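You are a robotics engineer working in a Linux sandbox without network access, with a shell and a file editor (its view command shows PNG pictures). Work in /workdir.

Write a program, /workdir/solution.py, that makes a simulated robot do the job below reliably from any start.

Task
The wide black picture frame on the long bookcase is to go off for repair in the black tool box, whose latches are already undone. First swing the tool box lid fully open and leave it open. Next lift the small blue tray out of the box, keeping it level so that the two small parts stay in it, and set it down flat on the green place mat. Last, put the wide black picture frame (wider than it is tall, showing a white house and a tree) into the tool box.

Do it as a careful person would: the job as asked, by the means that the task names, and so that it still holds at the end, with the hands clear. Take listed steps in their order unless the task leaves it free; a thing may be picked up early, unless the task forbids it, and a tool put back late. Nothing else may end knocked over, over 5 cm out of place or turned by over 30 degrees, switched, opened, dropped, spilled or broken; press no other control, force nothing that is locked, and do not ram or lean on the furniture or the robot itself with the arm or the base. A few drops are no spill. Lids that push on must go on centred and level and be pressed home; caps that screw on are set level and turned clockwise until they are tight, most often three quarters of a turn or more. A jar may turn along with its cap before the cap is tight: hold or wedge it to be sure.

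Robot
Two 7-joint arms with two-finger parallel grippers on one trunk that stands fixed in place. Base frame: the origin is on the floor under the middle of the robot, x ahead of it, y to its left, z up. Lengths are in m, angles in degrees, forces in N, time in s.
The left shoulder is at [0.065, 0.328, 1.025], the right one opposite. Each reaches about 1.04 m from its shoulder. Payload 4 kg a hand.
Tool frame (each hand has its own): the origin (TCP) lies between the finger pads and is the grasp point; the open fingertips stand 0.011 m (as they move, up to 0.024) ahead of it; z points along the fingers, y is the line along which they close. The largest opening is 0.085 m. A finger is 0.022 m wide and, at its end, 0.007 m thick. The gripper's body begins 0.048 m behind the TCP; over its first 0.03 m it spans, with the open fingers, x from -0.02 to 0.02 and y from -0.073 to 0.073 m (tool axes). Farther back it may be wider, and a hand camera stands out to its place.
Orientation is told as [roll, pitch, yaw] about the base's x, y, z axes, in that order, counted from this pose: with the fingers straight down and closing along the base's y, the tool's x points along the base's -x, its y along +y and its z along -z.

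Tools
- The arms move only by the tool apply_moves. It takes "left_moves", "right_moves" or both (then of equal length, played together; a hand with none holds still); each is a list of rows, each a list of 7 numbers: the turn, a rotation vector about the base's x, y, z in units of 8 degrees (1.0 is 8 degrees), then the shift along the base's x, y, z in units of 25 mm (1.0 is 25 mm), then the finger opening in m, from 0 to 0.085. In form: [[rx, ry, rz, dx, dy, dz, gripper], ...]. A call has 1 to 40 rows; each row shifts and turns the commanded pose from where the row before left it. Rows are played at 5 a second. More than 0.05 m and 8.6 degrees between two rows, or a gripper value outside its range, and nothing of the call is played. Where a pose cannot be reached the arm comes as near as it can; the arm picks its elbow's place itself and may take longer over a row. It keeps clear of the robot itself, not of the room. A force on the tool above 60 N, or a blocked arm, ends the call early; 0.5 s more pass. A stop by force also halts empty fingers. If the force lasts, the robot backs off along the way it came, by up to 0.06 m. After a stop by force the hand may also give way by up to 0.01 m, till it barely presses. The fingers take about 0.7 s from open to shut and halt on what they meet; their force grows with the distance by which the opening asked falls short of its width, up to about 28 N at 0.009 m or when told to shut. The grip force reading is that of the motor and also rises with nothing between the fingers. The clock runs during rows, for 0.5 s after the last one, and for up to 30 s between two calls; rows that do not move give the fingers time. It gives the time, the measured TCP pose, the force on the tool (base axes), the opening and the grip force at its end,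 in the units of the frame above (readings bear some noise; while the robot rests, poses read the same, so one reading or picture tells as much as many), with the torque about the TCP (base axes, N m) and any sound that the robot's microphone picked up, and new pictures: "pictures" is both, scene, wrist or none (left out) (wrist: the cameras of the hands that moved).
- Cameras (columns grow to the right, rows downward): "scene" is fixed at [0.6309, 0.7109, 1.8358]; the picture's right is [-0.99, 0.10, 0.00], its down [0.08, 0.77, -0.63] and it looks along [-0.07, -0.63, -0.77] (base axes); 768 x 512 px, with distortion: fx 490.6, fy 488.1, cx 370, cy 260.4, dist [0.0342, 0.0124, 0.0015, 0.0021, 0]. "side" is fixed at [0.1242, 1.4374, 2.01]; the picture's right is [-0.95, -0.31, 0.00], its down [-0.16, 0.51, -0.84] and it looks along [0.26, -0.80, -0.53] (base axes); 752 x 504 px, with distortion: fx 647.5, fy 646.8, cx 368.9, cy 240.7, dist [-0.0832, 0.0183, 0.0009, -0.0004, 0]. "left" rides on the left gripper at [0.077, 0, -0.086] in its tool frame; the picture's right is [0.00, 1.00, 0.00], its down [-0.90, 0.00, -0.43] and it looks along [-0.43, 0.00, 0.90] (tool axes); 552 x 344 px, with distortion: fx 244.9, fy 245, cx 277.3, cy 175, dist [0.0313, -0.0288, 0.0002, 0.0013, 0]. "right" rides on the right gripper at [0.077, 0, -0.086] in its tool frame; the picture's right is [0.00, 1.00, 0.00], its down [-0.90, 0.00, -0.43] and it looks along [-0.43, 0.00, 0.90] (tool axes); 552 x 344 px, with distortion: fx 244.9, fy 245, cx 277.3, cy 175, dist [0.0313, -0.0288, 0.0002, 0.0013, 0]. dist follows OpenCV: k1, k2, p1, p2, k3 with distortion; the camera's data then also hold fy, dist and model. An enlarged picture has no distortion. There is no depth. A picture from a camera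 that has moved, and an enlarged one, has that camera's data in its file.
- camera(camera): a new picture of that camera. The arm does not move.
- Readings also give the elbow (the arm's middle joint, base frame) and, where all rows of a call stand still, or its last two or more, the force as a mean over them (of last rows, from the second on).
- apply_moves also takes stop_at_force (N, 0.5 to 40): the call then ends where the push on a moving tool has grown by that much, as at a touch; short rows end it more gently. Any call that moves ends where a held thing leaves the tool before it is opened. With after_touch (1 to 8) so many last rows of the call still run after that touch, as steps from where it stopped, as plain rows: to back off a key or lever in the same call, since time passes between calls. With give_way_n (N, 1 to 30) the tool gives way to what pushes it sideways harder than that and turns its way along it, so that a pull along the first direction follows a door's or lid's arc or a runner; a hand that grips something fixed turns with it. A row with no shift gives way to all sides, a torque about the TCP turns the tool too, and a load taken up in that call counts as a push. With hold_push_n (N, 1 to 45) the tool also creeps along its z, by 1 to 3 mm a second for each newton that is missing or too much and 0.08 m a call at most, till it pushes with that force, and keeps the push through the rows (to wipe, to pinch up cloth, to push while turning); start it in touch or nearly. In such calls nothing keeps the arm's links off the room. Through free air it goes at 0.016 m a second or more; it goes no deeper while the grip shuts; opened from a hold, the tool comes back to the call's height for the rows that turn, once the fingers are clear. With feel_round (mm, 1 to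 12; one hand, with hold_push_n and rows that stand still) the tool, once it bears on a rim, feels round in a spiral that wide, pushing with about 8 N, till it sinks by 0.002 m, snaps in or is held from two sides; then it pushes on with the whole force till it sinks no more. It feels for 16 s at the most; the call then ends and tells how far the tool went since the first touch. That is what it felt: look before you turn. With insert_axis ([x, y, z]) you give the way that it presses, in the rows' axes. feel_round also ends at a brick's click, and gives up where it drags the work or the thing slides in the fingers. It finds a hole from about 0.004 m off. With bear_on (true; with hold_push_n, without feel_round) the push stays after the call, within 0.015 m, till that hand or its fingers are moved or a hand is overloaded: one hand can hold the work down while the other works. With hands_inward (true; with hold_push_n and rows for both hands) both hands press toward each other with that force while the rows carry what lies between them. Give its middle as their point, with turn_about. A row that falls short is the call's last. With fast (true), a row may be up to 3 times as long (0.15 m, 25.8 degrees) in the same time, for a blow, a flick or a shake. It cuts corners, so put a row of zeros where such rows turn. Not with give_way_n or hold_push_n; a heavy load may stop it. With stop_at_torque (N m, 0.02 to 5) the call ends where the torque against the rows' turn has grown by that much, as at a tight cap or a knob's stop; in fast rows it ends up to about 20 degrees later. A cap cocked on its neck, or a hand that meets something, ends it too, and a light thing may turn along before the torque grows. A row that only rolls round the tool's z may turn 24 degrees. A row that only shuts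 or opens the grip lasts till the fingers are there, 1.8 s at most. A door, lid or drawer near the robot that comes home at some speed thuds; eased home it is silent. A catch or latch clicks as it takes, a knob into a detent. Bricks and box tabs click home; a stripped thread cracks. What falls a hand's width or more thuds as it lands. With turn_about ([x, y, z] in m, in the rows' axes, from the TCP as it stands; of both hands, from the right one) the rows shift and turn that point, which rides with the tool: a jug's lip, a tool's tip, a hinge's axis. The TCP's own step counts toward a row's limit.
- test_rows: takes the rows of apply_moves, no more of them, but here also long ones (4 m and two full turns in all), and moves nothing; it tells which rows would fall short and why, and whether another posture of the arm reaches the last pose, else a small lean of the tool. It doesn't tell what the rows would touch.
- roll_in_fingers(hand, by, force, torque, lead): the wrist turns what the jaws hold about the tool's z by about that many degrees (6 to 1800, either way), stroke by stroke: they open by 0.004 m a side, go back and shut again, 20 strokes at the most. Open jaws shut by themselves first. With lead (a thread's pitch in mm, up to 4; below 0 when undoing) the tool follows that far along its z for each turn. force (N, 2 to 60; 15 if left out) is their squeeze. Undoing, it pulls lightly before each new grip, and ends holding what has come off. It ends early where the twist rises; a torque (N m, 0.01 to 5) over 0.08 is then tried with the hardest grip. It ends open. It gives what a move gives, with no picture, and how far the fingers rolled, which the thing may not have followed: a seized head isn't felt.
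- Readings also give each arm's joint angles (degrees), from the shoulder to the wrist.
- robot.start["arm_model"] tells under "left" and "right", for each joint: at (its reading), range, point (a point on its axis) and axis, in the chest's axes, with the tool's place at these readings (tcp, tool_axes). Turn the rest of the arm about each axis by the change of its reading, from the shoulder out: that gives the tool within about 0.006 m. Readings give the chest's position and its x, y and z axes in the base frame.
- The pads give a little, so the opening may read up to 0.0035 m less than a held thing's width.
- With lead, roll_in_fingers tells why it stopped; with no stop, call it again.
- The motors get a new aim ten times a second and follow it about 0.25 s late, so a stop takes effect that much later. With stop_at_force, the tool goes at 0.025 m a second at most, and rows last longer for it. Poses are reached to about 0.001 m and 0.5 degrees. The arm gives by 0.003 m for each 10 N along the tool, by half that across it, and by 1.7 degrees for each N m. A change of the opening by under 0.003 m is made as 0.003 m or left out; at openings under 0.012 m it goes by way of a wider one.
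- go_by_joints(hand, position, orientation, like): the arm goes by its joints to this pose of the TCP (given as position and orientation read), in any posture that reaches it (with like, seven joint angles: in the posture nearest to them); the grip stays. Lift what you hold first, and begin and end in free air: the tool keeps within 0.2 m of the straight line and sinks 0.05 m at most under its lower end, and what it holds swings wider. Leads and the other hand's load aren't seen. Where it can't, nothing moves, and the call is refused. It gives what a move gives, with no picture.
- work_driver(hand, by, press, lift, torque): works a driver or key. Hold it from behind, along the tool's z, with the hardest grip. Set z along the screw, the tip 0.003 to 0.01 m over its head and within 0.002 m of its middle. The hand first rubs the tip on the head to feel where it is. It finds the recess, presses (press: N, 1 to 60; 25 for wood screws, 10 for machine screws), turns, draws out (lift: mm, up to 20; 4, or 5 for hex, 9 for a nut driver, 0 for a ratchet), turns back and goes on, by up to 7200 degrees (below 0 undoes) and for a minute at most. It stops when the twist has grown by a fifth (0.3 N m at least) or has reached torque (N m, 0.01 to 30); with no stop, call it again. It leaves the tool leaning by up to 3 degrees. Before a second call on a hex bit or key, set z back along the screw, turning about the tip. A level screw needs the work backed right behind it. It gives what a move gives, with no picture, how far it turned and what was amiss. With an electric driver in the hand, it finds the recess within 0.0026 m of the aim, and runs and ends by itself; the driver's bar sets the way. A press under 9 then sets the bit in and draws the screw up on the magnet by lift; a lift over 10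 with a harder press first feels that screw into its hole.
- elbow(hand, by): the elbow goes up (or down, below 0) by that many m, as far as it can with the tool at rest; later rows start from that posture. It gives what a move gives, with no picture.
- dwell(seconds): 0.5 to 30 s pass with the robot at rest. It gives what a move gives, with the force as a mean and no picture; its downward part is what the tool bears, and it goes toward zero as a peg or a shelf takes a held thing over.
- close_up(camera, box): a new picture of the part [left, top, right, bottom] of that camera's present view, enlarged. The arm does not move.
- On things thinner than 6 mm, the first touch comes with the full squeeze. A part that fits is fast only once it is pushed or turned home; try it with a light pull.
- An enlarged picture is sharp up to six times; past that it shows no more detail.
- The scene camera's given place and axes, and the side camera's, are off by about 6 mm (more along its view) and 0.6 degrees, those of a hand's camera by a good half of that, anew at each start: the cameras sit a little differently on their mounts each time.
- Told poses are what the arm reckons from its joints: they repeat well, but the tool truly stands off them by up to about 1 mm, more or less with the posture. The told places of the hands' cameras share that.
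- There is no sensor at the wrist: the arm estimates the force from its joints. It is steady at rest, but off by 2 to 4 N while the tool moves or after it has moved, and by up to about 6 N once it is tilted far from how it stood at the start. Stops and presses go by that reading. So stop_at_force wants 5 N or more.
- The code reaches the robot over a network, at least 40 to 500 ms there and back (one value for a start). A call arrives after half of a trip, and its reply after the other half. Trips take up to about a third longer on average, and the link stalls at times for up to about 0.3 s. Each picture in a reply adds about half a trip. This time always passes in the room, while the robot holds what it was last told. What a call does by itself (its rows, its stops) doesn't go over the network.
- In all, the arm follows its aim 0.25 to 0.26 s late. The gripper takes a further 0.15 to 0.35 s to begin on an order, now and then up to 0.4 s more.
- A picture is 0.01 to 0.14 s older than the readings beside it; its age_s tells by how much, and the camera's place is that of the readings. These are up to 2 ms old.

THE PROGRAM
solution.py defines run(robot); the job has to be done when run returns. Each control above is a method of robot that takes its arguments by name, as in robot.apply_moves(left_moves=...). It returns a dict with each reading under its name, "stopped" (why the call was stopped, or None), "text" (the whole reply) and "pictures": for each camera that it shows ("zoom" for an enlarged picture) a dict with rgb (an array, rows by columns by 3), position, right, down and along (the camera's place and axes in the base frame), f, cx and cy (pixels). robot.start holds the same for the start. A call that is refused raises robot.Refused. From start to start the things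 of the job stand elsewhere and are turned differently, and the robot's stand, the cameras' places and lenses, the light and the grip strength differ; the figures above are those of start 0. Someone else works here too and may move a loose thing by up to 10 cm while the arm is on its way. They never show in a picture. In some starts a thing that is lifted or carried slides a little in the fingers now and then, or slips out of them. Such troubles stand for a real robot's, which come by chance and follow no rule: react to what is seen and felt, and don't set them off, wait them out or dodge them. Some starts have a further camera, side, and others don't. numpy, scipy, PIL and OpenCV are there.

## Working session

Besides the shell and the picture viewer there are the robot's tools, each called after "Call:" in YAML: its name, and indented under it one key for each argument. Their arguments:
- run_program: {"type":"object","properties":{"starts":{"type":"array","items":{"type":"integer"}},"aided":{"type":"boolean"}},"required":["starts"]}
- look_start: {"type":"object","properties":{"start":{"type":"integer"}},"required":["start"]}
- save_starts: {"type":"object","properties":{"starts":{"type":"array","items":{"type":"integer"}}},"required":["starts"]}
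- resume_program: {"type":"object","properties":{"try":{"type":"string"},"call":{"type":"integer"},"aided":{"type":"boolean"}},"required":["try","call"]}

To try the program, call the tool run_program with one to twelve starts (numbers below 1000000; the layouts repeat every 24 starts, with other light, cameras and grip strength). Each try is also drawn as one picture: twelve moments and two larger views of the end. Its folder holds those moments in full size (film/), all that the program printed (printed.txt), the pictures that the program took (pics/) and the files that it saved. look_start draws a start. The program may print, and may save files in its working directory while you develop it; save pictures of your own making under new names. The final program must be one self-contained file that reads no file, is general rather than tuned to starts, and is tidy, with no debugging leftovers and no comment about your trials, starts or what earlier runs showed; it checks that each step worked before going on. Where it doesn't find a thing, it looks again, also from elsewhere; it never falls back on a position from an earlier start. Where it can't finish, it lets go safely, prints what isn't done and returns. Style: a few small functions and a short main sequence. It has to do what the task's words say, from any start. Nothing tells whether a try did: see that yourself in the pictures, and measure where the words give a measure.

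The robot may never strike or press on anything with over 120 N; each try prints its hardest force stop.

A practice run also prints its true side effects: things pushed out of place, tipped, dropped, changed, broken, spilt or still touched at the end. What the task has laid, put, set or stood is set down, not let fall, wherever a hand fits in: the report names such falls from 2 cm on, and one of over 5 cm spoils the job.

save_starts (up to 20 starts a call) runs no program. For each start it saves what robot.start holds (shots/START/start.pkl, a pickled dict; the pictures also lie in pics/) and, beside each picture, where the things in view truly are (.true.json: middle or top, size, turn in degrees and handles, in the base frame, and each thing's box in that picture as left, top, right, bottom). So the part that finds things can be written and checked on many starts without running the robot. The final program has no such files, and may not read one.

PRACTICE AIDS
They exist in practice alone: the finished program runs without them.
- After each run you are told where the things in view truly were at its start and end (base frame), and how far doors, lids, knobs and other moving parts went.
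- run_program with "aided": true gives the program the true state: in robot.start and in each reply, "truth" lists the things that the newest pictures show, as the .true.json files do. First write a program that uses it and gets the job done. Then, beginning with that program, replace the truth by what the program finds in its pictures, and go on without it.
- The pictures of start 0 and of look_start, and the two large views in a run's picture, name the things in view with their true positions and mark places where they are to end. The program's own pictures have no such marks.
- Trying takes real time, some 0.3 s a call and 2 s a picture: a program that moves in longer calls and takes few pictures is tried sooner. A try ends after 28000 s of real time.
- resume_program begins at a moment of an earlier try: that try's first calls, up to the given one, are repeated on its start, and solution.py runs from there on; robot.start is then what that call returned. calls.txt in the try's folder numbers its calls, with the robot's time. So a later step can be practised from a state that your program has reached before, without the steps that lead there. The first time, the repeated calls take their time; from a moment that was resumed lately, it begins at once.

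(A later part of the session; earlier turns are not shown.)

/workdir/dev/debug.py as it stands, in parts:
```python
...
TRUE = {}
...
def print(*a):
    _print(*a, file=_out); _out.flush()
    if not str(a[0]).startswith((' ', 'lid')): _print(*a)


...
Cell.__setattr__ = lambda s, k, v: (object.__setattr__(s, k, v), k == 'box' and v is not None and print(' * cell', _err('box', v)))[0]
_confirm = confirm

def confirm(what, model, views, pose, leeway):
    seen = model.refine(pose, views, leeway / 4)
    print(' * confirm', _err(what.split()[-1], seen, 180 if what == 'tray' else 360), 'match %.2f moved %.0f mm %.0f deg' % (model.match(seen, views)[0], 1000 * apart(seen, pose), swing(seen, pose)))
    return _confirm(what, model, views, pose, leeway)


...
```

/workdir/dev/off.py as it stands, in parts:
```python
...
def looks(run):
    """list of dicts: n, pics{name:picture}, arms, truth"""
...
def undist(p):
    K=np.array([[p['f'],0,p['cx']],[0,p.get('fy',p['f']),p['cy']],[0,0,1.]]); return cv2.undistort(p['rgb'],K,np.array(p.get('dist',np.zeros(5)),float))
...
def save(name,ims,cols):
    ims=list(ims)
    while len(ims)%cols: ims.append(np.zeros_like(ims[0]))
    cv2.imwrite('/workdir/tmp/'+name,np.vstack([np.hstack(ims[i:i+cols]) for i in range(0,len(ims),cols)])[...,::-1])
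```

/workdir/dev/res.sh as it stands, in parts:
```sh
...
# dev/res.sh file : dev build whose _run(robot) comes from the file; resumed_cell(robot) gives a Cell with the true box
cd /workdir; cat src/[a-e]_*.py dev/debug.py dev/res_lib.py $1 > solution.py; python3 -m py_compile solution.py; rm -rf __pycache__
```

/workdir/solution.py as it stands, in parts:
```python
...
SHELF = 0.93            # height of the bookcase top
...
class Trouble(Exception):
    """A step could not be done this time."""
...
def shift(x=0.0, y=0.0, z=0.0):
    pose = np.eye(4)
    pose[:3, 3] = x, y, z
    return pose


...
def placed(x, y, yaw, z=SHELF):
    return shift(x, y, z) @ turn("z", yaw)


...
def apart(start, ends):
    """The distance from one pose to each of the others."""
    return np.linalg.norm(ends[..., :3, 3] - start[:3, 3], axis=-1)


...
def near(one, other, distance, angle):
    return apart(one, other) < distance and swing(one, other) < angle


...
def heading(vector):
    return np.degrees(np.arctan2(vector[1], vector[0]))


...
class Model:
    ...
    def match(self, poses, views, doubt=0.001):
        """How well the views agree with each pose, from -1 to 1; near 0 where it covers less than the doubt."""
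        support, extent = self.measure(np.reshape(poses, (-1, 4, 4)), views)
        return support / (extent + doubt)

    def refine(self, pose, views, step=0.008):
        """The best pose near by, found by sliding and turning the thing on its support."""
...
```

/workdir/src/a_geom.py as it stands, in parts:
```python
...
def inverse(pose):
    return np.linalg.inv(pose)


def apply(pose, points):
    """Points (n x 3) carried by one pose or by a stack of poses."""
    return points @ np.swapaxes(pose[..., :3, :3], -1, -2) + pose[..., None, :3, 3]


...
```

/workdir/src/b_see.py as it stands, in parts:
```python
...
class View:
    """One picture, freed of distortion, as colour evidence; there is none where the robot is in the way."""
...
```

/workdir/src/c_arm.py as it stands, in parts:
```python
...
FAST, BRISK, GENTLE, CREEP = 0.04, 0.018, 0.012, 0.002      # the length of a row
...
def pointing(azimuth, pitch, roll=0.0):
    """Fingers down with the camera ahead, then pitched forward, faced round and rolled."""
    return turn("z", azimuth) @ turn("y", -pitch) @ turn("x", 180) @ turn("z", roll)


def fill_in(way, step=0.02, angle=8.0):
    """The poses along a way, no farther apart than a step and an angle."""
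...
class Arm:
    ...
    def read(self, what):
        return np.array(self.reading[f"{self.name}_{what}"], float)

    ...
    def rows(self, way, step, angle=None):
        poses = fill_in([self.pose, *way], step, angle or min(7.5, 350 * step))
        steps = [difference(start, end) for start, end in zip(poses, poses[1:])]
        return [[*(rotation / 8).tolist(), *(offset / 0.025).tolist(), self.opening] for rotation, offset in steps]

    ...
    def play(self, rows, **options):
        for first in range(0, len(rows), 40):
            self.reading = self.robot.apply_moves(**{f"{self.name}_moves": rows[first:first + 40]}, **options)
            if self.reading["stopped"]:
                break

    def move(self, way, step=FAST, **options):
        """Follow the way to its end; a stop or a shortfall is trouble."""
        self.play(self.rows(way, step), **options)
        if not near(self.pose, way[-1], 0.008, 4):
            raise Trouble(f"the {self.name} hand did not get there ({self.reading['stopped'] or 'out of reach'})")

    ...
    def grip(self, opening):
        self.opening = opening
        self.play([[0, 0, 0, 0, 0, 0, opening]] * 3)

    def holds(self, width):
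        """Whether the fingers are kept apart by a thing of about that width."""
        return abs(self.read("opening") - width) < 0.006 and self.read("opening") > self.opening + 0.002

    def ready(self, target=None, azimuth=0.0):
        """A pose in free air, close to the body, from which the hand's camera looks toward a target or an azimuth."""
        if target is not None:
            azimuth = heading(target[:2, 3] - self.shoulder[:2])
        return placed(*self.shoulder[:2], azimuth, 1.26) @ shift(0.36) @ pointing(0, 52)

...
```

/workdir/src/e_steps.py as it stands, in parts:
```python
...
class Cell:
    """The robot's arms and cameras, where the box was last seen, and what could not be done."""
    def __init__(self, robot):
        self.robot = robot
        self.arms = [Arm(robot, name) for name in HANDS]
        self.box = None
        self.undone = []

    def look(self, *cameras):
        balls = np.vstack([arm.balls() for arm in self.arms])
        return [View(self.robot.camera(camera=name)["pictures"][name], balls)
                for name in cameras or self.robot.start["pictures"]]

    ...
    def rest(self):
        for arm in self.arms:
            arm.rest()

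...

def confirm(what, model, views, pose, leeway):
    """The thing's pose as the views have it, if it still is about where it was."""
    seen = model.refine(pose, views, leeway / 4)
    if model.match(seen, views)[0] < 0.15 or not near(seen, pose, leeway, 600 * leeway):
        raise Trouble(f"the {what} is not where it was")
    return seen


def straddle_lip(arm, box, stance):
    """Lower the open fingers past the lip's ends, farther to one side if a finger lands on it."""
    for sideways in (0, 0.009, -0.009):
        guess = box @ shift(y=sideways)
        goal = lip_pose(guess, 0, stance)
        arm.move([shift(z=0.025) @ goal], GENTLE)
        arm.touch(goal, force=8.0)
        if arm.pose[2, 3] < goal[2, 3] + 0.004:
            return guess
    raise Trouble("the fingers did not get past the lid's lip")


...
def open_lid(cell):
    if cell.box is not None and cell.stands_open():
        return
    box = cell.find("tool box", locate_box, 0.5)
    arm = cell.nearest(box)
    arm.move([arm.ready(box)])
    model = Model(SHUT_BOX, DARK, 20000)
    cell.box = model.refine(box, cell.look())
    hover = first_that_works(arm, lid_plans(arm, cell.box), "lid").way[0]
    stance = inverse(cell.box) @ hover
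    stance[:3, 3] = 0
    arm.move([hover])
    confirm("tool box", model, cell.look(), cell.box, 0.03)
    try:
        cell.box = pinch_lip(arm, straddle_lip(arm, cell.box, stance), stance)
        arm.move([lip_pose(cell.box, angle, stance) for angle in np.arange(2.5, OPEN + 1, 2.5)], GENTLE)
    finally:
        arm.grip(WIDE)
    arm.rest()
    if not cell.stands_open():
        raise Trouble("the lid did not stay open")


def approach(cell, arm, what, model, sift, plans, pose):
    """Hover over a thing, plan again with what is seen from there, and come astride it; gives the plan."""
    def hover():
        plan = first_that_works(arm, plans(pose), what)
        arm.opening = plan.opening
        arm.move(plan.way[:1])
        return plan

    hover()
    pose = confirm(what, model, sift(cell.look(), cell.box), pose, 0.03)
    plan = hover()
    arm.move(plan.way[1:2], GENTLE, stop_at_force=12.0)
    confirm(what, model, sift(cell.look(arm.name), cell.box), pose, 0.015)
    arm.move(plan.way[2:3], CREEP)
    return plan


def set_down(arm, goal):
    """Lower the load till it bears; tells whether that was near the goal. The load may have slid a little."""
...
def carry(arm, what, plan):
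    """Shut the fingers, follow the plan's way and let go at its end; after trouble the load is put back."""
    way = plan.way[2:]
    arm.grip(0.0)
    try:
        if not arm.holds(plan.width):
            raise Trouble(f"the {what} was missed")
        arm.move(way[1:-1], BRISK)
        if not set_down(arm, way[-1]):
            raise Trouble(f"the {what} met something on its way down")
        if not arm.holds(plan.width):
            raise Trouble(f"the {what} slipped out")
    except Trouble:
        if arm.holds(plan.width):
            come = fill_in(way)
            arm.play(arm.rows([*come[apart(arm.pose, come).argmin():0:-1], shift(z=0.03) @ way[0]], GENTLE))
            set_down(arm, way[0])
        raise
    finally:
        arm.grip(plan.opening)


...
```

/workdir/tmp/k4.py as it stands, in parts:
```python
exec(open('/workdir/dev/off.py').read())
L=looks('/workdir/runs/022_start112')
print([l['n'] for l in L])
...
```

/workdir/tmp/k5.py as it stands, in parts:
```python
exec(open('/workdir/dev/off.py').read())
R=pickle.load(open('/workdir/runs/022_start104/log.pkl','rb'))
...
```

```bash
cd /workdir && cat > tmp/k6.py <<'E'
exec(open('/workdir/dev/off.py').read())
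L=looks('/workdir/runs/022_start112')
ims=[]
def edge(rgb,s):
    b=np.log(cv2.GaussianBlur(rgb.astype(np.float32).sum(2),(0,0),s)+30)
    return np.hypot(*np.gradient(b))
for n,c in ((140,'scene'),(140,'right'),(160,'right')):
    l=[l for l in L if l['n']==n][0]
    p=l['pics'][c]; v=View(p,l['balls'])
    q=apply(inverse(v.pose),l['T']['frame'][None,:3,3])[0]; u=(q[:2]/q[2]*v.lens[[0,1],[0,1]]+v.lens[:2,2]).astype(int)
    im=undist(p); x0,y0=max(u[0]-80,0),max(u[1]-70,0)
    row=[np.clip(im*2.5,0,255).astype(np.uint8)]
    for s in (0.8,1.3):
        e=edge(im,s); row.append(np.repeat(np.clip(e/0.05*255,0,255).astype(np.uint8)[...,None],3,2))
    ims+=[cv2.resize(r[y0:y0+130,x0:x0+160],(560,455),interpolation=cv2.INTER_LINEAR) for r in row]
save('k6.png',ims,3)
E
python3 tmp/k6.py
```

```text
(no output)
```

View /workdir/tmp/k6.png

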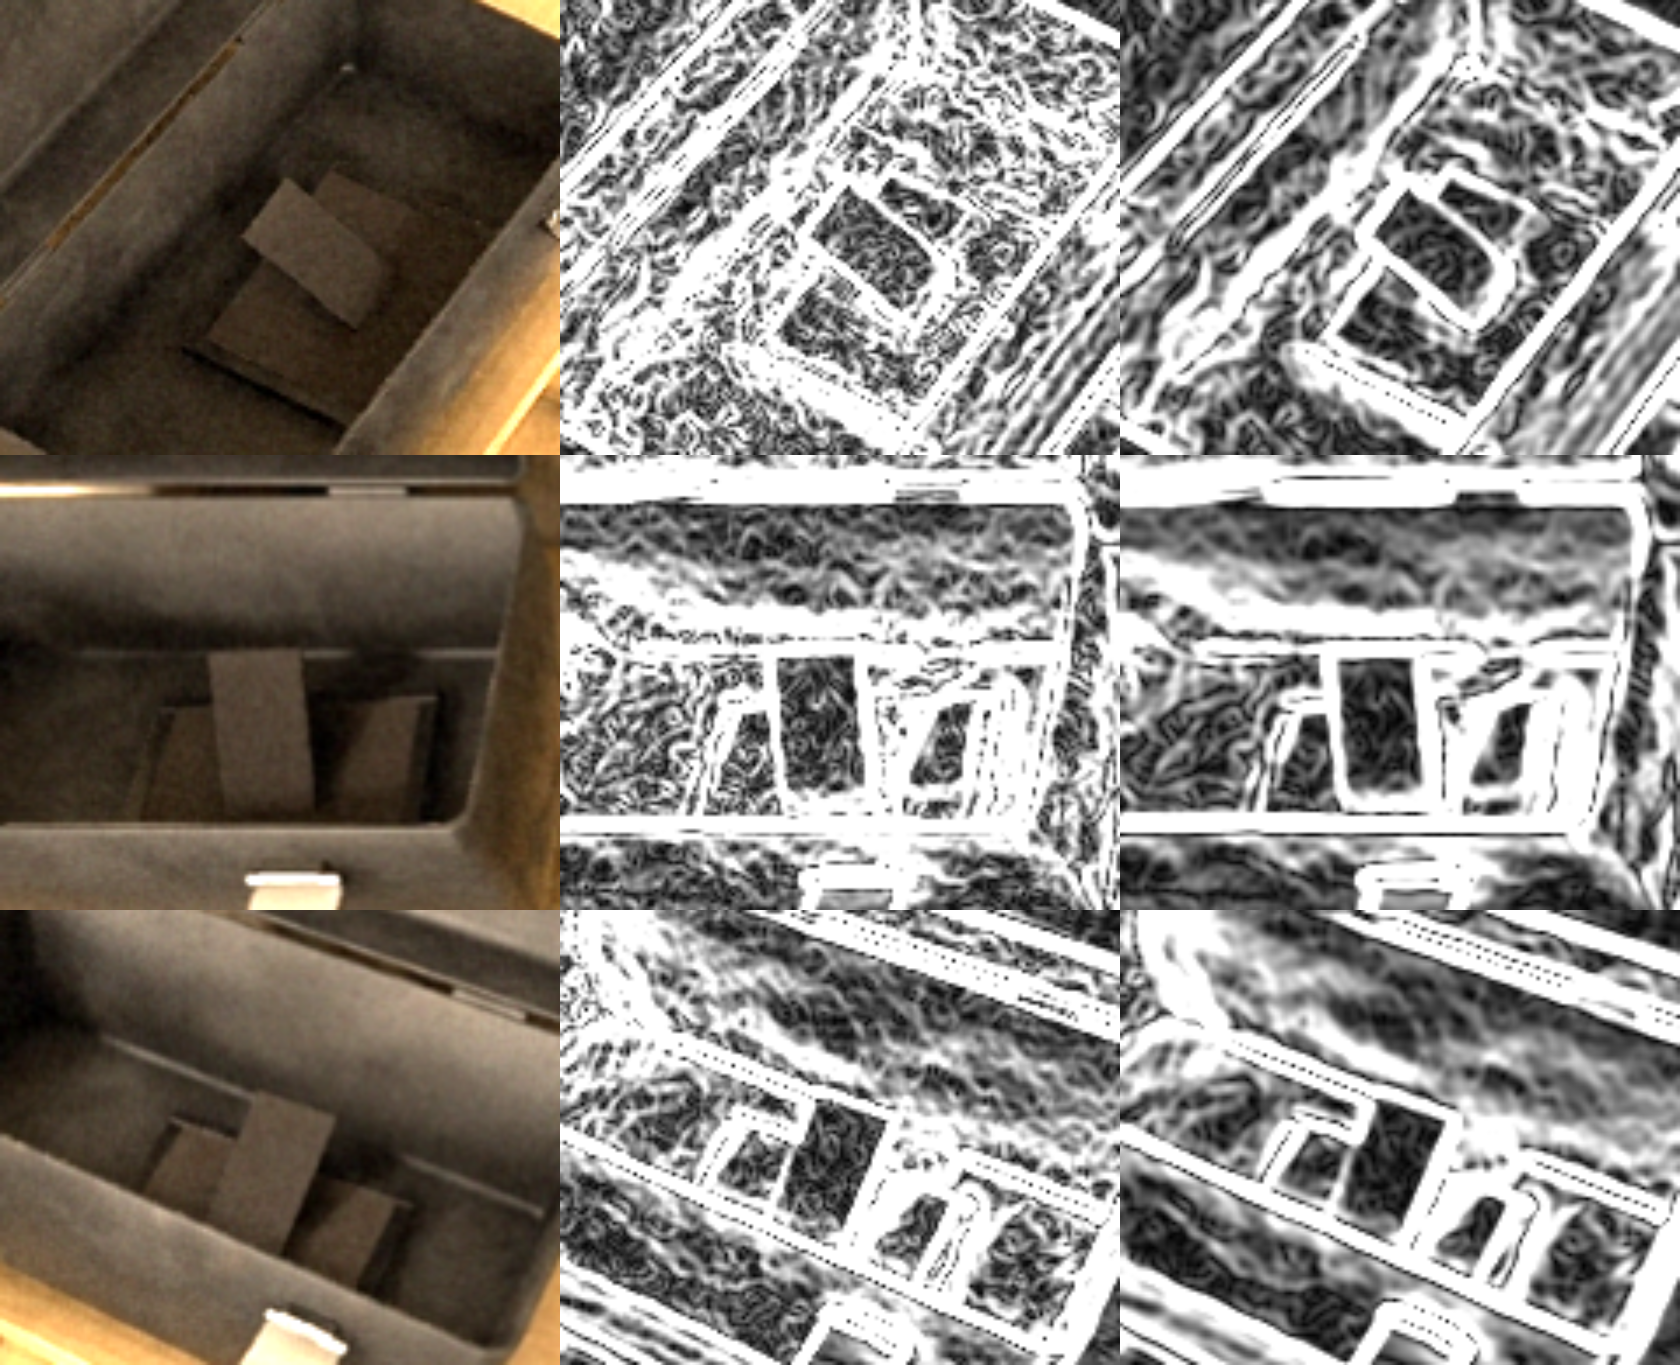

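```bash
cd /workdir && rm -rf old/src_v4 && cp -r src old/src_v4 && python3 - <<'E'
import re
p='src/c_arm.py'; s=open(p).read()
s=s.replace("if not near(self.pose, way[-1], 0.008, 4):","if not near(self.pose, way[-1], 0.012, 4):")
open(p,'w').write(s)
p='src/e_steps.py'; s=open(p).read()
old=s[s.index("\n\ndef confirm("):s.index("\n\ndef straddle_lip")]
new='''
    def confirm(self, what, model, views, pose, leeway):
        """The thing's pose as close views have it, if it still is about where it was."""
        seen = model.refine(pose, views, leeway / 4)
        if model.match(seen, views)[0] > 0.15 and near(seen, pose, leeway, 600 * leeway):
            return seen
        # Glare can spoil a close view; it is overruled once a new search has found the thing in the same place.
        if model.match(pose, views)[0] > 0.8 or any(near(pose, other, 0.015, 12) for other in self.doubted):
            return pose
        self.doubted.append(pose)
        raise Trouble(f"the {what} is not where it was")
'''
s=s.replace(old,new)
s=s.replace("        self.undone = []\n","        self.doubted = []\n        self.undone = []\n")
s=s.replace('    confirm("tool box"','    cell.confirm("tool box"').replace("pose = confirm(what","pose = cell.confirm(what").replace("    confirm(what, model, sift","    cell.confirm(what, model, sift")
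old=s[s.index('        if not arm.holds(plan.width):\n            raise Trouble(f"the {what} was missed")'):s.index("    except Trouble:\n        if arm.holds")]
new='''        check_hold("was missed")
        arm.move(way[1:-1], BRISK)
        check_hold("slipped out")
        if not set_down(arm, way[-1]):
            raise Trouble(f"the {what} met something on its way down")
        check_hold("slipped out")
'''
s=s.replace(old,new)
s=s.replace('''    way = plan.way[2:]
    arm.grip(0.0)''','''    def check_hold(fault):
        if not arm.holds(plan.width):
            raise Trouble(f"the {what} {fault}")

    way = plan.way[2:]
    arm.grip(0.0)''')
open(p,'w').write(s)
p='dev/debug.py'; s=open(p).read()
s=s.replace("_confirm = confirm","_confirm = Cell.confirm").replace("def confirm(what, model,","def confirm(cell, what, model,").replace("    return _confirm(what, model, views, pose, leeway)\n","    return _confirm(cell, what, model, views, pose, leeway)\n\n\nCell.confirm = confirm\n")
open(p,'w').write(s)
E
cat > tmp/drop1.py <<'E'


# practice experiment: let the frame go on purpose somewhere over or near the box, then look at it
import random
_carry = carry
class _End(BaseException): pass
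def carry(arm, what, plan):
    if what != 'frame': return _carry(arm, what, plan)
    way = plan.way[2:]; arm.grip(0.0)
    path = fill_in(way[1:], 0.01)
    lifted = apart(way[2], path).argmin(); over = apart(way[3], path).argmin()
    k = random.SystemRandom().randint(int(lifted + 0.35 * (over - lifted)), len(path) - 5)
    arm.play(arm.rows([p for p, n in zip(way[1:4], (0, lifted, over)) if n < k] + [path[k]], BRISK))
    print('DROP at', k, lifted, over, len(path), (inverse(TRUE['box']) @ arm.pose)[:3, 3] * 1000)
    arm.grip(0.022); arm.grip(0.05); arm.rest()
    cell = CELL[0]; cell.look()
    arm.move([arm.ready(cell.box)]); cell.look()
    arm.move([placed(*(cell.box @ shift(-0.12))[:2, 3], heading(cell.box[:2, 3] - arm.shoulder[:2]), SHELF + 0.27) @ pointing(0, 40)]); cell.look()
    arm.rest()
    raise _End()
CELL = []
_ci = Cell.__init__
Cell.__init__ = lambda s, r: (_ci(s, r), CELL.append(s))[0]
_run2 = _run
def _run(robot):
    try: _run2(robot)
    except _End: pass
E
cat src/[a-e]_*.py dev/debug.py tmp/drop1.py > solution.py && python3 -m py_compile solution.py && rm -rf __pycache__; sed -n 36,62p src/e_steps.py
```

```text
                return pose
        raise Trouble(f"the {what} was not found")

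    def stands_open(self):
        """Whether the lid is seen open; if so, and the box has been shifted, note its new place."""
        views = self.look()
        seen = Model(opened_box(np.eye(4)), DARK, 8000).refine(self.box, views, 0.016)
        if lid_angle(views, seen) < 75:
            return False
        if apart(self.box, seen) > 0.018:
            self.box = seen
        return True

    def confirm(self, what, model, views, pose, leeway):
        """The thing's pose as close views have it, if it still is about where it was."""
        seen = model.refine(pose, views, leeway / 4)
        if model.match(seen, views)[0] > 0.15 and near(seen, pose, leeway, 600 * leeway):
            return seen
        # Glare can spoil a close view; it is overruled once a new search has found the thing in the same place.
        if model.match(pose, views)[0] > 0.8 or any(near(pose, other, 0.015, 12) for other in self.doubted):
            return pose
        self.doubted.append(pose)
        raise Trouble(f"the {what} is not where it was")


def straddle_lip(arm, box, stance):
    """Lower the open fingers past the lip's ends, farther to one side if a finger lands on it."""
```

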